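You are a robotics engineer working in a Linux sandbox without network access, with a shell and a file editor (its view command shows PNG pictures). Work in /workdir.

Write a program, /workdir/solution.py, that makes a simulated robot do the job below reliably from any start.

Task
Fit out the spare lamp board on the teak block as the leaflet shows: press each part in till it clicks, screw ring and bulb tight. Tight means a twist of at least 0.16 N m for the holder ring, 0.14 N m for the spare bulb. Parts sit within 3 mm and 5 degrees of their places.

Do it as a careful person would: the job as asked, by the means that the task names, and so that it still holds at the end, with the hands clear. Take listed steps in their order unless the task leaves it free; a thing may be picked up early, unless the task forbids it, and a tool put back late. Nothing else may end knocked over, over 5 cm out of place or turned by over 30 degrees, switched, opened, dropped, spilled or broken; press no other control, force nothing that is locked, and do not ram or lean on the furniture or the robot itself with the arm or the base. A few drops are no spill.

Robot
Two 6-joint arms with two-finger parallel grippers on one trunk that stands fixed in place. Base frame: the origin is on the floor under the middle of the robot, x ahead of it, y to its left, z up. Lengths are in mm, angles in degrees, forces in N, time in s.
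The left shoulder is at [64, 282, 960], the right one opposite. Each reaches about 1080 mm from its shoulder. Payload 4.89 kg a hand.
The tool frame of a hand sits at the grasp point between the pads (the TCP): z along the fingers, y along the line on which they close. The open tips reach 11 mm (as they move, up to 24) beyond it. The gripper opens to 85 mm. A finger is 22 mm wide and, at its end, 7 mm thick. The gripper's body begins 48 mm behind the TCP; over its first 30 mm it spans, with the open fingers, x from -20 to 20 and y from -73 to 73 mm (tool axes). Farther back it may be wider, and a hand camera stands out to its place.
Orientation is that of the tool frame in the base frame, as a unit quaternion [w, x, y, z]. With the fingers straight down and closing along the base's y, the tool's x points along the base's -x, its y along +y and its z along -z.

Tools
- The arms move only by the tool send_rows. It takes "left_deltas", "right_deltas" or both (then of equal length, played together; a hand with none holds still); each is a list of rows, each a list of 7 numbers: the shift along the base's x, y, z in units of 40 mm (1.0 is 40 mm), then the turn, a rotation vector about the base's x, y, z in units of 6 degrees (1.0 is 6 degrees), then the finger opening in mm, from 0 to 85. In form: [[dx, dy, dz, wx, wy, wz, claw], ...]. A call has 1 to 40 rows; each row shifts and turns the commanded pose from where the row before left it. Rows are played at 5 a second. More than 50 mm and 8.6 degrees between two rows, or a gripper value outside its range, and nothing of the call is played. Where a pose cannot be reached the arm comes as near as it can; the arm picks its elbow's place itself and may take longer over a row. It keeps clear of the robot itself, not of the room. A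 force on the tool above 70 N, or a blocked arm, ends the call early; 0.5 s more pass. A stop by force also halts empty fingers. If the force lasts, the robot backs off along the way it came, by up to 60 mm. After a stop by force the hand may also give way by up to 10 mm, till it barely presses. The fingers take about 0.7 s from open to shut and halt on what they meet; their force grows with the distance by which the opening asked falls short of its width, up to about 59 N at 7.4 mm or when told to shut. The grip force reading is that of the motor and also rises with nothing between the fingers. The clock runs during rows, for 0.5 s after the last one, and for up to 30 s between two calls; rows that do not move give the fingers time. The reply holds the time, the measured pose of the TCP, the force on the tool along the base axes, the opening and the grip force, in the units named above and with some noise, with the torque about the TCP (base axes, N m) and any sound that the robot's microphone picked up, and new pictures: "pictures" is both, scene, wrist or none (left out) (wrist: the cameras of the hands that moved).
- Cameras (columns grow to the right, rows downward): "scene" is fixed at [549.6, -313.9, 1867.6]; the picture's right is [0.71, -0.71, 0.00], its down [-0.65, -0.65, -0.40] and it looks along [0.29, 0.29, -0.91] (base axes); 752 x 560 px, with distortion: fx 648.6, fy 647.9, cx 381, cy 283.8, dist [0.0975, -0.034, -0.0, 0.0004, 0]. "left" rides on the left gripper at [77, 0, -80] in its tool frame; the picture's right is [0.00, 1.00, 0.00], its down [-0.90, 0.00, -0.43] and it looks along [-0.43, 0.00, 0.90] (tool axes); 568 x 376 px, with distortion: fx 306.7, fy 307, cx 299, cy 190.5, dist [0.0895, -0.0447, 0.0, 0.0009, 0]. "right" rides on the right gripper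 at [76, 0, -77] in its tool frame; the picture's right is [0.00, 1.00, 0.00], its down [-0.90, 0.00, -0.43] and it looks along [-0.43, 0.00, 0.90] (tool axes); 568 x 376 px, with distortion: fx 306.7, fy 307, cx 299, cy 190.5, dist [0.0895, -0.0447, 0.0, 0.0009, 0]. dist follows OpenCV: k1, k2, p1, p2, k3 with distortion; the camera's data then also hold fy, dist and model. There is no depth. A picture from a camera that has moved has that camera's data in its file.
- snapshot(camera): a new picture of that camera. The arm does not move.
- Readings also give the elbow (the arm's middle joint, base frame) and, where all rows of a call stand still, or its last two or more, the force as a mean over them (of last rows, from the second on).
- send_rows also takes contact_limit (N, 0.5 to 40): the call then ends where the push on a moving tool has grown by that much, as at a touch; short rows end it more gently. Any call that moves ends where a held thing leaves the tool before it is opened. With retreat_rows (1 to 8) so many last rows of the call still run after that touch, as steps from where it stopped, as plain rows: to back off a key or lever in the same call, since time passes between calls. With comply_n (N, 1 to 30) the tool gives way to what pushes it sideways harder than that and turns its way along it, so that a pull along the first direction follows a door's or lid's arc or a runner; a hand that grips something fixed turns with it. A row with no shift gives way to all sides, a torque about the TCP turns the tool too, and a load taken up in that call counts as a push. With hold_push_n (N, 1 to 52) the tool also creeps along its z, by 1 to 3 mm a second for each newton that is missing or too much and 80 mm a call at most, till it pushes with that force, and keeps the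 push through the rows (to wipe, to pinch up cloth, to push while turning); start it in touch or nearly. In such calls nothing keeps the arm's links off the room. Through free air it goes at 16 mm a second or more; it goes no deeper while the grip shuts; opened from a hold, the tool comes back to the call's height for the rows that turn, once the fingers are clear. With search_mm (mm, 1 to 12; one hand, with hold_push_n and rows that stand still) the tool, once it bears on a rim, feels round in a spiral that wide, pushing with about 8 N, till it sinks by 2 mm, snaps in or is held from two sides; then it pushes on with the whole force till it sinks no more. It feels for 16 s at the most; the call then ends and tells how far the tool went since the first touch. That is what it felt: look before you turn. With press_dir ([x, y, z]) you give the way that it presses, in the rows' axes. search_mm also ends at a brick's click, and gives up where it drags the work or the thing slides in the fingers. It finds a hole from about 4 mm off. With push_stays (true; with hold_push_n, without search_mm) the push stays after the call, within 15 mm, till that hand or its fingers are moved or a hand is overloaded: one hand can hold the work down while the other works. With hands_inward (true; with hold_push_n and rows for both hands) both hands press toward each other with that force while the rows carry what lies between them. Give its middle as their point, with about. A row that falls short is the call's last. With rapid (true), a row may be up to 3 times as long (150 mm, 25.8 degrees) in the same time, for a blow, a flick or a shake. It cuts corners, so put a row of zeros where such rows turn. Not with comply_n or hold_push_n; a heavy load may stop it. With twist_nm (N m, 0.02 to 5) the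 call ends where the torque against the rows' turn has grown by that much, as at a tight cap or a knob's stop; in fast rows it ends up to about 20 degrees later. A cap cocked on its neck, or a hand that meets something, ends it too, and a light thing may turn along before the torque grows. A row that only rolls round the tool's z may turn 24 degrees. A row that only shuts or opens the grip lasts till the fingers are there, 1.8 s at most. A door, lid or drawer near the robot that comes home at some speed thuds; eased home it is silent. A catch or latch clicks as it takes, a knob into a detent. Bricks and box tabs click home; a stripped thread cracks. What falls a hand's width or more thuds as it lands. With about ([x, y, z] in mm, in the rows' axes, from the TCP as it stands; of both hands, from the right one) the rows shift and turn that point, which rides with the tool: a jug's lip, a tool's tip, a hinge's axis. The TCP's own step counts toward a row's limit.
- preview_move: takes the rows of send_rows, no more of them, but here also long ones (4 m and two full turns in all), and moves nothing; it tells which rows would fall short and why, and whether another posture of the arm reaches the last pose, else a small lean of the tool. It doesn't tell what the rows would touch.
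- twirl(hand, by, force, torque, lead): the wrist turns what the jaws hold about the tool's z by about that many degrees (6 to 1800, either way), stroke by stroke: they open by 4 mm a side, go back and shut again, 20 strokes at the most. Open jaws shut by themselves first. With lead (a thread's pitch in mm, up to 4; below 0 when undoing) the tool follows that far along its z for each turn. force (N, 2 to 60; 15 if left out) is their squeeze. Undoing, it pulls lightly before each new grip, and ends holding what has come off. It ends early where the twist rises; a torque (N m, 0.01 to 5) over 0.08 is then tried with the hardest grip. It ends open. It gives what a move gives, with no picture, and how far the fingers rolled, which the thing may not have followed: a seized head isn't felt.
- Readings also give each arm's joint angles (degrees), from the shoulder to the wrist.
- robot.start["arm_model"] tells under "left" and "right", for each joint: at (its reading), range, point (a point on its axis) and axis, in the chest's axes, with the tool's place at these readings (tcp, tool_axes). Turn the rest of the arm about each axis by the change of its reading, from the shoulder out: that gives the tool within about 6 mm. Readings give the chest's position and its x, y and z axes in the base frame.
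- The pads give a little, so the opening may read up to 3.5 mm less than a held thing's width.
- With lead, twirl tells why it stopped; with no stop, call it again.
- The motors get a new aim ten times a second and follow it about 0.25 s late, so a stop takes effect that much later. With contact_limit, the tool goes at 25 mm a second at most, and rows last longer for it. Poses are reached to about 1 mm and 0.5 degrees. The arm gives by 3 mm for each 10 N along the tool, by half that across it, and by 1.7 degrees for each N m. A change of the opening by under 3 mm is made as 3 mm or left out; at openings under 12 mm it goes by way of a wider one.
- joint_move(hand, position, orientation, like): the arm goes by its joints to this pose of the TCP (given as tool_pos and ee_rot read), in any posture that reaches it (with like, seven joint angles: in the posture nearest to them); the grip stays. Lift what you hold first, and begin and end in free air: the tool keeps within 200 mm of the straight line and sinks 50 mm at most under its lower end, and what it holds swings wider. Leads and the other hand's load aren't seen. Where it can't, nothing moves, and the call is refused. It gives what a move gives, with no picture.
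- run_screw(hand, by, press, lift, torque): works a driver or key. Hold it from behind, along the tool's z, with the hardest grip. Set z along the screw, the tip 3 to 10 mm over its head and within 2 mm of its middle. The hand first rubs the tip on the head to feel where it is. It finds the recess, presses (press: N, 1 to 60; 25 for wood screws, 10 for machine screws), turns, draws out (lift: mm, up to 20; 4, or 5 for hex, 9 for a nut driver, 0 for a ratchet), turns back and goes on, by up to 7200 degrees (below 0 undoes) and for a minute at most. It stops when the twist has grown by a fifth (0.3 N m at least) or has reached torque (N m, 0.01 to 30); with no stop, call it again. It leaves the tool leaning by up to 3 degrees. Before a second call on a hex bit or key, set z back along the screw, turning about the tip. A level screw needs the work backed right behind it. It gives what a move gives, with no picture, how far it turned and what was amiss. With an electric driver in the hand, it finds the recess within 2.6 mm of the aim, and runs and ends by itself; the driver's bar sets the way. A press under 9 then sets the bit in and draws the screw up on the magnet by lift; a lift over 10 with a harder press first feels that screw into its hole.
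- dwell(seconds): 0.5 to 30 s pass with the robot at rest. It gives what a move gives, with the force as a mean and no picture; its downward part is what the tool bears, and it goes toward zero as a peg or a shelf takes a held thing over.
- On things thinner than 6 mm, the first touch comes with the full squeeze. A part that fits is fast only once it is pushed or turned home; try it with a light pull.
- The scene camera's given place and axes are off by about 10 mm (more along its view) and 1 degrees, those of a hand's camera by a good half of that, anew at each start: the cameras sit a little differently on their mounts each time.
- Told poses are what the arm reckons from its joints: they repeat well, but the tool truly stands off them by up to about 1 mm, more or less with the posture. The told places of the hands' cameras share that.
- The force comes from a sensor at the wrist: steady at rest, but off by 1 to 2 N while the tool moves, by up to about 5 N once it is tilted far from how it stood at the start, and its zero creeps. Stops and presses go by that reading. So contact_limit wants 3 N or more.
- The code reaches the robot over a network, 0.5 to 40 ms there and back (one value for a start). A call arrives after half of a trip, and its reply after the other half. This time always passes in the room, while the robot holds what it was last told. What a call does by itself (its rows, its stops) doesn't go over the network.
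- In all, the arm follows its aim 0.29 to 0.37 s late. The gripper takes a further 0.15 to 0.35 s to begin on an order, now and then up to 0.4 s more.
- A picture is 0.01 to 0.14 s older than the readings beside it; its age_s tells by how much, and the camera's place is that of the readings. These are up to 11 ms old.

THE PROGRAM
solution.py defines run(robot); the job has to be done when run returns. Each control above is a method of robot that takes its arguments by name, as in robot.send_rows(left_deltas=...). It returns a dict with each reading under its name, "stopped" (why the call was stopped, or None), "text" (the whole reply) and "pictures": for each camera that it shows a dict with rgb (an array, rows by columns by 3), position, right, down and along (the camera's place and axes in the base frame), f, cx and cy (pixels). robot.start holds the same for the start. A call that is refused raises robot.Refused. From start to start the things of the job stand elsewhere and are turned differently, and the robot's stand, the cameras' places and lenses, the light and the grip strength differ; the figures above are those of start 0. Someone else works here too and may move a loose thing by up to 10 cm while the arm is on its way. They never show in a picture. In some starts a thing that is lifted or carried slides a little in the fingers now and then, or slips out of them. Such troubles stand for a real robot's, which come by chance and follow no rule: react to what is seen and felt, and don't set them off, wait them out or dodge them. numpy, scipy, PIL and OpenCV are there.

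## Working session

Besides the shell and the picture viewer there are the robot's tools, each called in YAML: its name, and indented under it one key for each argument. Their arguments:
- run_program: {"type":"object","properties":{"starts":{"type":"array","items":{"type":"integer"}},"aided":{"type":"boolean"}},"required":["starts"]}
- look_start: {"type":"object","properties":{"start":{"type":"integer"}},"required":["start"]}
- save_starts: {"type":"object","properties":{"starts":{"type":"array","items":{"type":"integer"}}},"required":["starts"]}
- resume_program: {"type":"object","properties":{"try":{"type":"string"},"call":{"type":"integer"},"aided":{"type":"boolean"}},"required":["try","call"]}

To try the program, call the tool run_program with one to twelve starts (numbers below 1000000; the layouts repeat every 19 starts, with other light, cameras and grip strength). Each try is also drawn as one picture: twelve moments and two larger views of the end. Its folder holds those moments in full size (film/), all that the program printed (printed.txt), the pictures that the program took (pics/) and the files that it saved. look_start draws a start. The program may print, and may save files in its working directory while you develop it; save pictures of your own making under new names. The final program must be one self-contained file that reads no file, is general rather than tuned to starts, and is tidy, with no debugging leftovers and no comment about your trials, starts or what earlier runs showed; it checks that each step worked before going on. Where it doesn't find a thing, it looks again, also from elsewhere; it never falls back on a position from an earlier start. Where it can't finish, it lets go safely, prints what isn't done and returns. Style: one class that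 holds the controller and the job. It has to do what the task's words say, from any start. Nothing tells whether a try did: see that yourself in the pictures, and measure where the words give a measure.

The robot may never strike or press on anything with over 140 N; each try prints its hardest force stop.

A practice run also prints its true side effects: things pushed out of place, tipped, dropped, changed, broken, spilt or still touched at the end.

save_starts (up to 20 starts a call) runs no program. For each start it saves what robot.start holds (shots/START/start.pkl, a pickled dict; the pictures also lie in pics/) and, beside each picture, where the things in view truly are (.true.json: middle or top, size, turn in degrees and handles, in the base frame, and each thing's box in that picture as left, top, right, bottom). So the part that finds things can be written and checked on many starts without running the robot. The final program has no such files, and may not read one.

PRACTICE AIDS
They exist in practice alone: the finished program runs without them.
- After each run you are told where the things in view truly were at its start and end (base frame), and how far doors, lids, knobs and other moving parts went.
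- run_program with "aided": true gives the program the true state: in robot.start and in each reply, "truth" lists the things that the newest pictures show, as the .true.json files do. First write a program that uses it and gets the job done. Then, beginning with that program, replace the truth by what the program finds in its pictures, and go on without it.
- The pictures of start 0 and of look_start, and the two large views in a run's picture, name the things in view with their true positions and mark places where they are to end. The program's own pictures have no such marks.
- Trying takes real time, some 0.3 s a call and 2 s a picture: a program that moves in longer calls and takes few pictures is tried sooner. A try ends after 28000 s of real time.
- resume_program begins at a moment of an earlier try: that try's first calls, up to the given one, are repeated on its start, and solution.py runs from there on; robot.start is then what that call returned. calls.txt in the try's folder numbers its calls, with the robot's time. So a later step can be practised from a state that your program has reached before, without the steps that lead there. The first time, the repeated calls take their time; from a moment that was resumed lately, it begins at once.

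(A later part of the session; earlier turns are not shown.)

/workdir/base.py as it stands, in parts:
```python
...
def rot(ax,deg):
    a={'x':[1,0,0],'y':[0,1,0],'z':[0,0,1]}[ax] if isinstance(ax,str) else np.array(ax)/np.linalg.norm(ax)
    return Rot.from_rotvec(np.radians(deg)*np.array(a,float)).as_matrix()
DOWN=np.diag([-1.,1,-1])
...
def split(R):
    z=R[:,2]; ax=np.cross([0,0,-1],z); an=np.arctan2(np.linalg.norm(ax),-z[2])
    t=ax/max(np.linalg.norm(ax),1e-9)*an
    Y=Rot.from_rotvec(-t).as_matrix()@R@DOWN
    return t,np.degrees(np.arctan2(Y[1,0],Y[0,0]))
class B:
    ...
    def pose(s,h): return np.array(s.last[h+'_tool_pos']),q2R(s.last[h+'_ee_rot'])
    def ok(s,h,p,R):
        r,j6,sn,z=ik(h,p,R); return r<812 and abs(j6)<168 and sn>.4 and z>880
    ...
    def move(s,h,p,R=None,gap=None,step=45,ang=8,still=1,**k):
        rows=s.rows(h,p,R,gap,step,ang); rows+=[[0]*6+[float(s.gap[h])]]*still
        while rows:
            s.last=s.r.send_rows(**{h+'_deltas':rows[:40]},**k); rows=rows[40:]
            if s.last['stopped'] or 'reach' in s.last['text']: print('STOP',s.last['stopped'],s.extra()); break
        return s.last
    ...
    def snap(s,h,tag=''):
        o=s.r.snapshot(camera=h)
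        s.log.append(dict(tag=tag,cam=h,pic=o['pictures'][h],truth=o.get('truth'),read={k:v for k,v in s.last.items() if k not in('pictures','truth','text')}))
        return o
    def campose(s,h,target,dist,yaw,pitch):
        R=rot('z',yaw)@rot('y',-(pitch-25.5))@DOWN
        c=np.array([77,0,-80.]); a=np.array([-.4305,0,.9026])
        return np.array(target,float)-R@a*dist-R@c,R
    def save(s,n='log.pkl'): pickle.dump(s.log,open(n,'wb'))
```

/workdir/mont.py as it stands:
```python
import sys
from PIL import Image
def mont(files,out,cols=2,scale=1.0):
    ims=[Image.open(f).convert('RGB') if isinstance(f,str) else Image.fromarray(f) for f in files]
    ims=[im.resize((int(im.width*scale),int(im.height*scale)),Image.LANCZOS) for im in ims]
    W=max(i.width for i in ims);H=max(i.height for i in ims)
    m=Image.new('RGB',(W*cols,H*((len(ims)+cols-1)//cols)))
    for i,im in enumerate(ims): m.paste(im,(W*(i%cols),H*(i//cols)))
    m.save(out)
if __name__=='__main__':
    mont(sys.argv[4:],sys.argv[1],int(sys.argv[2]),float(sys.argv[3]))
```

```bash
cd /workdir; cat base.py > solution.py; cat >> solution.py <<'EOF'
def look(b,h,tgt,d,yaw,pit,tag):
    p,R=b.campose(h,tgt,d,yaw,pit)
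    if not b.ok(h,p,R): return False
    if (p-242*R[:,2])[0]>b.xlim+40 and abs((p-242*R[:,2])[1]-b.yb)<300: return False
    b.move(h,p,R); b.snap(h,tag); return True
def run(robot):
    b=B(robot); t0=time.time()
    st=int(os.getcwd().split('start')[-1])
    T={}
    for t in robot.start['truth']: T.setdefault(t['name'],[]).append(t)
    c=T['teak switch block'][0]['centre']; b.xlim=c[0]+130; b.yb=c[1]
    want={0:None,3:['fuse carrier','spare bulb','socket insert','batten holder'],10:['switch insert','batten holder','pilot lens','two pin adaptor'],6:['fuse base','fan regulator','pilot lens','holder ring','fuse carrier']}[st]
    for h,s in(('left',1),('right',-1)):
        for tgt,d,yaw,pit in(([740,480*s],300,0,10),([760,400*s],300,-90*s,5),([760,300*s],300,-90*s,5),([780,280*s],300,0,20),([760,180*s],300,-90*s,10),([760,60*s],300,-90*s,20),([760,60*s],300,0,20)):
            print(h,tgt,look(b,h,tgt+[760],d,yaw,pit,'survey'))
        for yaw,pit,d in((-20*s,30,230),(-70*s,35,230),(30*s,35,250)):
            print('block',look(b,h,[c[0],c[1],796],d,yaw,pit,'block'))
        for n,l in T.items():
            if 'board' in n or 'block' in n or (want and n not in want): continue
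            t=sorted(l,key=lambda t:(t['tilt'],t['centre'][0]))[0]
            if t['centre'][1]*s<0: continue
            big=n=='spare bulb'
            k=0
            for yaw,pit in((-130,50),(-65,55),(0,25),(0,62),(65,55),(130,50)):
                p,R=b.campose(h,t['centre'],190 if big else 155,yaw,pit)
                if k==0:
                    q,Rq=b.pose(h); q2=np.array([min(q[0],800),q[1],max(q[2],920)]); b.move(h,q2,DOWN,still=0)
                    b.move(h,[min(p[0],800),p[1],920],DOWN,still=0)
                k+=look(b,h,t['centre'],190 if big else 155,yaw,pit,n)
            print(n,k,time.time()-t0)
        q,Rq=b.pose(h); b.move(h,[min(q[0],800),q[1],960],DOWN,still=0)
        b.move(h,[520,380*s,1000],DOWN)
    if st==3:
        b.move('right',[560,-120,980],DOWN)
        for g,yaw in((85,0),(40,90),(0,-90)):
            b.move('right',[560,-120,980],rot('z',yaw)@DOWN,gap=g,still=5)
            p,R=b.campose('left',[560,-120,1060],280,-90,75); b.move('left',p,R); b.snap('left','grip')
    b.move('left',[700,300,950],DOWN)
    for g in (85,60,40,20,0):
        b.move('left',[700,300,950],DOWN,gap=g,still=5); b.snap('left','fingers')
    print(time.time()-t0)
    b.save()
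EOF
```

```text
(no output)
```

run_program:
  starts: [0,3,10,6]
  aided: true

```text
start 0: the program ran to its end; ended at 337 s after 201 calls; force stops 0; side effects: none; picture: runs/003_start0/film.png
truly, at the start (base frame, mm): teak switch block middle [862.0, -60.0, 778.0], turned -178.0 degrees; switch insert middle [891.0, 338.0, 780.0], turned 150.0 degrees; switch insert middle [776.0, 353.0, 780.0], turned -26.0 degrees; switch insert middle [731.0, 470.0, 772.0], turned 178.0 degrees; fan regulator middle [794.0, 214.0, 786.0], turned 41.0 degrees; regulator cap middle [831.0, 315.0, 777.0], turned -140.0 degrees; fuse base middle [799.0, 473.0, 775.0], turned -27.0 degrees; fuse carrier middle [917.0, 423.0, 771.0], turned -149.0 degrees; pilot lens middle [865.0, 180.0, 784.0], turned -90.0 degrees; socket insert middle [810.0, -233.0, 785.0], turned -155.0 degrees; two pin adaptor middle [798.0, -394.0, 782.0], turned -5.0 degrees; batten holder middle [925.0, -200.0, 785.0], turned 105.0 degrees; holder ring middle [846.0, -319.0, 777.0], turned -89.0 degrees; spare bulb middle [928.0, -436.0, 785.0], turned -161.0 degrees; switch parts board middle [820.0, 275.0, 770.0], turned -90.0 degrees; lamp parts board middle [851.0, -319.0, 773.0], turned -89.0 degrees
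truly, at the end (base frame, mm): teak switch block middle [862.0, -60.0, 778.0], turned -178.0 degrees; switch insert middle [891.0, 338.0, 780.0], turned 150.0 degrees; switch insert middle [776.0, 353.0, 780.0], turned -26.0 degrees; switch insert middle [731.0, 470.0, 772.0], turned 178.0 degrees; fan regulator middle [794.0, 214.0, 786.0], turned 41.0 degrees; regulator cap middle [831.0, 315.0, 777.0], turned -140.0 degrees; fuse base middle [799.0, 473.0, 775.0], turned -27.0 degrees; fuse carrier middle [917.0, 423.0, 771.0], turned -149.0 degrees; pilot lens middle [865.0, 180.0, 784.0], turned -90.0 degrees; socket insert middle [810.0, -233.0, 785.0], turned -155.0 degrees; two pin adaptor middle [798.0, -394.0, 782.0], turned -5.0 degrees; batten holder middle [925.0, -200.0, 785.0], turned 105.0 degrees; holder ring middle [846.0, -319.0, 777.0], turned -89.0 degrees; spare bulb middle [928.0, -436.0, 785.0], turned -161.0 degrees; switch parts board middle [820.0, 275.0, 770.0], turned -90.0 degrees; far lid corner tab middle [1006.0, 459.0, 762.0], turned to -0.0 degrees (shut 90.0, open 0.0)
truly, parts that move: far lid corner tab turns from 90 (shut) to 0 (open) degrees: -0 at the start, -0 to -0 on the way, -0 at the end; near front hook tab turns from 90 (shut) to 0 (open) degrees: 36 at the start, -0 to 36 on the way, 36 at the end; tuck flap turns from 90 (shut) to 0 (open) degrees: 0 at the start, 0 to 0 on the way, 0 at the end; far lid corner tab turns from 90 (shut) to 0 (open) degrees: -0 at the start, -0 to -0 on the way, -0 at the end; far lid corner tab turns from 90 (shut) to 0 (open) degrees: 0 at the start, 0 to 0 on the way, 0 at the end; near lid corner tab turns from 90 (shut) to 0 (open) degrees: 0 at the start, 0 to 0 on the way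, 0 at the end
left [740, 480] True
left [760, 400] True
left [760, 300] True
left [780, 280] True
left [760, 180] True
left [760, 60] True
left [760, 60] True
block True
block True
block True
switch insert 6 69.33979749679565
fan regulator 6 106.00343680381775
regulator cap 6 132.24704480171204
fuse base 6 167.19575309753418
fuse carrier 4 190.2749969959259
pilot lens 5 216.42661309242249
right [740, -480] True
right [760, -400] True
right [760, -300] True
right [780, -280] True
right [760, -180] True
right [760, -60] True
right [760, -60] True
block True
block True
block True
socket insert 6 289.3986973762512
two pin adaptor 6 317.1106972694397
batten holder 4 334.55512404441833
holder ring 6 355.8344581127167
spare bulb 4 378.03651762008667
396.9590721130371

start 3: the program ran to its end; ended at 200 s after 119 calls; force stops 0; side effects: none; picture: runs/003_start3/film.png
truly, at the start (base frame, mm): teak switch block middle [821.0, -132.0, 778.0], turned -95.0 degrees; switch insert middle [689.0, 242.0, 780.0], turned 132.0 degrees; switch insert middle [758.0, 367.0, 772.0], turned -24.0 degrees; switch insert middle [693.0, 359.0, 772.0], turned -6.0 degrees; fan regulator middle [738.0, 115.0, 786.0], turned -24.0 degrees; regulator cap middle [858.0, 286.0, 777.0], turned 122.0 degrees; fuse base middle [872.0, 368.0, 775.0], turned -153.0 degrees; fuse carrier middle [815.0, 155.0, 784.0], turned -90.0 degrees; pilot lens middle [764.0, 24.0, 771.0], turned -112.0 degrees; socket insert middle [713.0, -304.0, 783.0], turned 86.0 degrees; two pin adaptor middle [695.0, -498.0, 782.0], turned 71.0 degrees; batten holder middle [761.0, -384.0, 790.0], turned 94.0 degrees; holder ring middle [764.0, -469.0, 777.0], turned 10.0 degrees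; spare bulb middle [837.0, -460.0, 818.0], turned -90.0 degrees; lamp parts board middle [767.0, -412.0, 773.0], turned -90.0 degrees; switch parts board middle [770.0, 175.0, 770.0], turned -90.0 degrees
truly, at the end (base frame, mm): teak switch block middle [821.0, -132.0, 778.0], turned -95.0 degrees; switch insert middle [689.0, 242.0, 780.0], turned 132.0 degrees; switch insert middle [758.0, 367.0, 772.0], turned -24.0 degrees; switch insert middle [693.0, 359.0, 772.0], turned -6.0 degrees; fan regulator middle [738.0, 115.0, 786.0], turned -24.0 degrees; regulator cap middle [858.0, 286.0, 777.0], turned 122.0 degrees; fuse base middle [872.0, 368.0, 775.0], turned -153.0 degrees; fuse carrier middle [815.0, 155.0, 784.0], turned -90.0 degrees; pilot lens middle [764.0, 24.0, 771.0], turned -112.0 degrees; socket insert middle [713.0, -304.0, 783.0], turned 86.0 degrees; two pin adaptor middle [695.0, -498.0, 782.0], turned 71.0 degrees; batten holder middle [761.0, -384.0, 790.0], turned 94.0 degrees; holder ring middle [764.0, -469.0, 777.0], turned 10.0 degrees; spare bulb middle [837.0, -460.0, 818.0], turned -90.0 degrees; switch parts board middle [770.0, 175.0, 770.0], turned -90.0 degrees; yellow t-shirt middle [778.0, 544.0, 792.0], its own corners (two of the hem, then the upper outer ends) [[699.0, 539.0, 761.0], [771.0, 549.0, 761.0], [827.0, 446.0, 761.0], [723.0, 621.0, 761.0]], the middle of its top edge [861.0, 522.0, 765.0], 20% lying open
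truly, parts that move: far lid corner tab turns from 90 (shut) to 0 (open) degrees: 0 at the start, 0 to 0 on the way, -0 at the end; near front hook tab turns from 90 (shut) to 0 (open) degrees: 36 at the start, 36 to 36 on the way, 36 at the end; tuck flap turns from 90 (shut) to 0 (open) degrees: 0 at the start, 0 to 0 on the way, 0 at the end
left [740, 480] True
left [760, 400] True
left [760, 300] True
left [780, 280] True
left [760, 180] True
left [760, 60] True
left [760, 60] True
block True
block True
block False
fuse carrier 6 62.66600012779236
right [740, -480] True
right [760, -400] True
right [760, -300] True
right [780, -280] True
right [760, -180] True
right [760, -60] True
right [760, -60] True
block True
block True
block True
socket insert 6 133.0532398223877
batten holder 6 167.4294135570526
spare bulb 6 199.4057493209839
247.48048424720764

start 10: the program ran to its end; ended at 176 s after 109 calls; force stops 0; side effects: none; picture: runs/003_start10/film.png
truly, at the start (base frame, mm): teak switch block middle [782.0, -19.0, 778.0], turned 103.0 degrees; switch insert middle [768.0, 473.0, 772.0], turned -126.0 degrees; switch insert middle [684.0, 393.0, 780.0], turned 84.0 degrees; switch insert middle [725.0, 260.0, 784.0], turned -90.0 degrees; fan regulator middle [740.0, 190.0, 786.0], turned 154.0 degrees; regulator cap middle [832.0, 458.0, 769.0], turned -17.0 degrees; fuse base middle [811.0, 345.0, 783.0], turned -102.0 degrees; fuse carrier middle [882.0, 286.0, 771.0], turned 4.0 degrees; pilot lens middle [916.0, 143.0, 771.0], turned -53.0 degrees; socket insert middle [701.0, -229.0, 784.0], turned -30.0 degrees; two pin adaptor middle [741.0, -416.0, 782.0], turned -8.0 degrees; batten holder middle [686.0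, -329.0, 785.0], turned 84.0 degrees; holder ring middle [797.0, -213.0, 777.0], turned -95.0 degrees; spare bulb middle [872.0, -215.0, 791.0], turned 114.0 degrees; lamp parts board middle [817.0, -312.0, 773.0], turned -90.0 degrees; switch parts board middle [770.0, 275.0, 770.0], turned -90.0 degrees
truly, at the end (base frame, mm): teak switch block middle [782.0, -19.0, 778.0], turned 103.0 degrees; switch insert middle [768.0, 473.0, 772.0], turned -126.0 degrees; switch insert middle [684.0, 393.0, 780.0], turned 84.0 degrees; switch insert middle [725.0, 260.0, 784.0], turned -90.0 degrees; fan regulator middle [740.0, 190.0, 786.0], turned 154.0 degrees; regulator cap middle [832.0, 458.0, 769.0], turned -17.0 degrees; fuse base middle [811.0, 345.0, 783.0], turned -102.0 degrees; pilot lens middle [916.0, 143.0, 771.0], turned -53.0 degrees; socket insert middle [701.0, -229.0, 784.0], turned -30.0 degrees; two pin adaptor middle [674.0, -431.0, 774.0], turned -3.0 degrees; batten holder middle [686.0, -329.0, 785.0], turned 84.0 degrees; holder ring middle [797.0, -213.0, 777.0], turned -95.0 degrees; spare bulb middle [872.0, -215.0, 791.0], turned 114.0 degrees; switch parts board middle [770.0, 275.0, 770.0], turned -90.0 degrees; far lid corner tab middle [956.0, 459.0, 762.0], turned to -0.0 degrees (shut 90.0, open 0.0); far lid corner tab middle [951.0, 474.0, 761.0], turned to 0.0 degrees (shut 90.0, open 0.0)
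truly, parts that move: far lid corner tab turns from 90 (shut) to 0 (open) degrees: -0 at the start, -0 to -0 on the way, -0 at the end; near front hook tab turns from 90 (shut) to 0 (open) degrees: 36 at the start, 36 to 36 on the way, 36 at the end; tuck flap turns from 90 (shut) to 0 (open) degrees: 0 at the start, 0 to 0 on the way, 0 at the end; near lid corner tab turns from 90 (shut) to 0 (open) degrees: 0 at the start, 0 to 0 on the way, 0 at the end; far lid corner tab turns from 90 (shut) to 0 (open) degrees: -0 at the start, -0 to -0 on the way, -0 at the end; far lid corner tab turns from 90 (shut) to 0 (open) degrees: 0 at the start, 0 to 0 on the way, 0 at the end
left [740, 480] True
left [760, 400] True
left [760, 300] True
left [780, 280] True
left [760, 180] True
left [760, 60] True
left [760, 60] True
block True
block True
block True
switch insert 6 67.6592264175415
pilot lens 4 98.39227437973022
right [740, -480] True
right [760, -400] True
right [760, -300] True
right [780, -280] True
right [760, -180] True
right [760, -60] True
right [760, -60] True
block True
block True
block True
two pin adaptor 6 172.1135025024414
batten holder 6 207.0632450580597
228.3280065059662

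start 6: the program ran to its end; ended at 206 s after 125 calls; force stops 0; side effects: none; picture: runs/003_start6/film.png
truly, at the start (base frame, mm): teak switch block middle [710.0, -102.0, 778.0], turned 153.0 degrees; switch insert middle [585.0, 413.0, 772.0], turned 108.0 degrees; switch insert middle [752.0, 417.0, 772.0], turned 123.0 degrees; switch insert middle [573.0, 225.0, 778.0], turned 142.0 degrees; fan regulator middle [580.0, 75.0, 784.0], turned -50.0 degrees; regulator cap middle [637.0, 314.0, 777.0], turned 89.0 degrees; fuse base middle [787.0, 190.0, 774.0], turned 174.0 degrees; fuse carrier middle [693.0, 233.0, 779.0], turned 137.0 degrees; pilot lens middle [699.0, 163.0, 779.0], turned -157.0 degrees; socket insert middle [691.0, -282.0, 785.0], turned -119.0 degrees; two pin adaptor middle [622.0, -432.0, 782.0], turned -130.0 degrees; batten holder middle [790.0, -348.0, 790.0], turned -163.0 degrees; holder ring middle [599.0, -347.0, 774.0], turned -156.0 degrees; spare bulb middle [719.0, -484.0, 783.0], turned -93.0 degrees; switch parts board middle [670.0, 225.0, 770.0], turned -90.0 degrees; lamp parts board middle [722.0, -362.0, 773.0], turned -87.0 degrees
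truly, at the end (base frame, mm): teak switch block middle [710.0, -102.0, 778.0], turned 153.0 degrees; switch insert middle [585.0, 413.0, 772.0], turned 108.0 degrees; switch insert middle [752.0, 417.0, 772.0], turned 123.0 degrees; fan regulator middle [580.0, 75.0, 784.0], turned -50.0 degrees; regulator cap middle [637.0, 314.0, 777.0], turned 89.0 degrees; fuse base middle [787.0, 190.0, 774.0], turned 174.0 degrees; fuse carrier middle [693.0, 233.0, 779.0], turned 137.0 degrees; pilot lens middle [699.0, 163.0, 779.0], turned -157.0 degrees; socket insert middle [691.0, -282.0, 785.0], turned -119.0 degrees; two pin adaptor middle [622.0, -432.0, 782.0], turned -130.0 degrees; batten holder middle [790.0, -348.0, 790.0], turned -163.0 degrees; holder ring middle [599.0, -347.0, 774.0], turned -156.0 degrees; spare bulb middle [719.0, -484.0, 783.0], turned -93.0 degrees; switch parts board middle [670.0, 225.0, 770.0], turned -90.0 degrees; far lid corner tab middle [856.0, 409.0, 762.0], turned to -0.0 degrees (shut 90.0, open 0.0); near front hook tab middle [866.0, 415.0, 773.0], turned to -0.0 degrees (shut 90.0, open 0.0)
truly, parts that move: near front hook tab turns from 90 (shut) to 0 (open) degrees: -0 at the start, -0 to 36 on the way, -0 at the end; far lid corner tab turns from 90 (shut) to 0 (open) degrees: -0 at the start, -0 to -0 on the way, -0 at the end; near lid corner tab turns from 90 (shut) to 0 (open) degrees: 0 at the start, 0 to 0 on the way, 0 at the end; tuck flap turns from 90 (shut) to 0 (open) degrees: 0 at the start, 0 to 0 on the way, 0 at the end
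left [740, 480] True
left [760, 400] True
left [760, 300] True
left [780, 280] True
left [760, 180] True
left [760, 60] True
left [760, 60] True
block True
block True
block True
fan regulator 6 67.27764105796814
fuse base 6 102.9629716873169
fuse carrier 6 132.15507650375366
pilot lens 6 164.24422478675842
right [740, -480] True
right [760, -400] True
right [760, -300] True
right [780, -280] True
right [760, -180] True
right [760, -60] True
right [760, -60] True
block True
block True
block True
holder ring 6 239.01165127754211
260.7731103897095
```

```bash
cd /workdir; ls runs; tail -n 60 runs/00[3-9]*/printed.txt | cut -c1-200 | grep -v True
```

```text
002_start0
003_start0
003_start10
003_start3
003_start6
==> runs/003_start0/printed.txt <==
switch insert 6 69.33979749679565
fan regulator 6 106.00343680381775
regulator cap 6 132.24704480171204
fuse base 6 167.19575309753418
fuse carrier 4 190.2749969959259
pilot lens 5 216.42661309242249
socket insert 6 289.3986973762512
two pin adaptor 6 317.1106972694397
batten holder 4 334.55512404441833
holder ring 6 355.8344581127167
spare bulb 4 378.03651762008667
396.9590721130371

==> runs/003_start10/printed.txt <==
switch insert 6 67.6592264175415
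pilot lens 4 98.39227437973022
two pin adaptor 6 172.1135025024414
batten holder 6 207.0632450580597
228.3280065059662

==> runs/003_start3/printed.txt <==
block False
fuse carrier 6 62.66600012779236
socket insert 6 133.0532398223877
batten holder 6 167.4294135570526
spare bulb 6 199.4057493209839
247.48048424720764

==> runs/003_start6/printed.txt <==
fan regulator 6 67.27764105796814
fuse base 6 102.9629716873169
fuse carrier 6 132.15507650375366
pilot lens 6 164.24422478675842
holder ring 6 239.01165127754211
260.7731103897095
```

```bash
cd /workdir
cat > crops.py <<'EOF'
import pickle,sys,numpy as np
from mont import mont
def crops(sel,out,r=85,scale=2):
    ims=[]
    for st,tag in sel:
        L=[l for l in pickle.load(open(f'runs/003_start{st}/log.pkl','rb')) if l['tag']==tag]
        c=[np.ascontiguousarray(l['pic']['rgb'][190-r:190+r,299-r:299+r][::-1,::-1]) for l in L]
        ims+=c+[np.zeros_like(c[0])]*(6-len(c))
    mont(ims,out,6,scale)
if __name__=='__main__':
    crops([(0,'switch insert'),(10,'switch insert'),(0,'fan regulator'),(6,'fan regulator'),(0,'fuse base'),(6,'fuse base')],'v/a.png',80,2)
    crops([(3,'fuse carrier'),(6,'fuse carrier'),(0,'regulator cap'),(0,'pilot lens'),(6,'pilot lens'),(0,'two pin adaptor')],'v/b.png',64,2.5)
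    crops([(0,'socket insert'),(3,'socket insert'),(3,'batten holder'),(10,'batten holder'),(6,'holder ring'),(10,'two pin adaptor')],'v/c.png',80,2)
EOF
python3 crops.py
```

```text
(no output)
```

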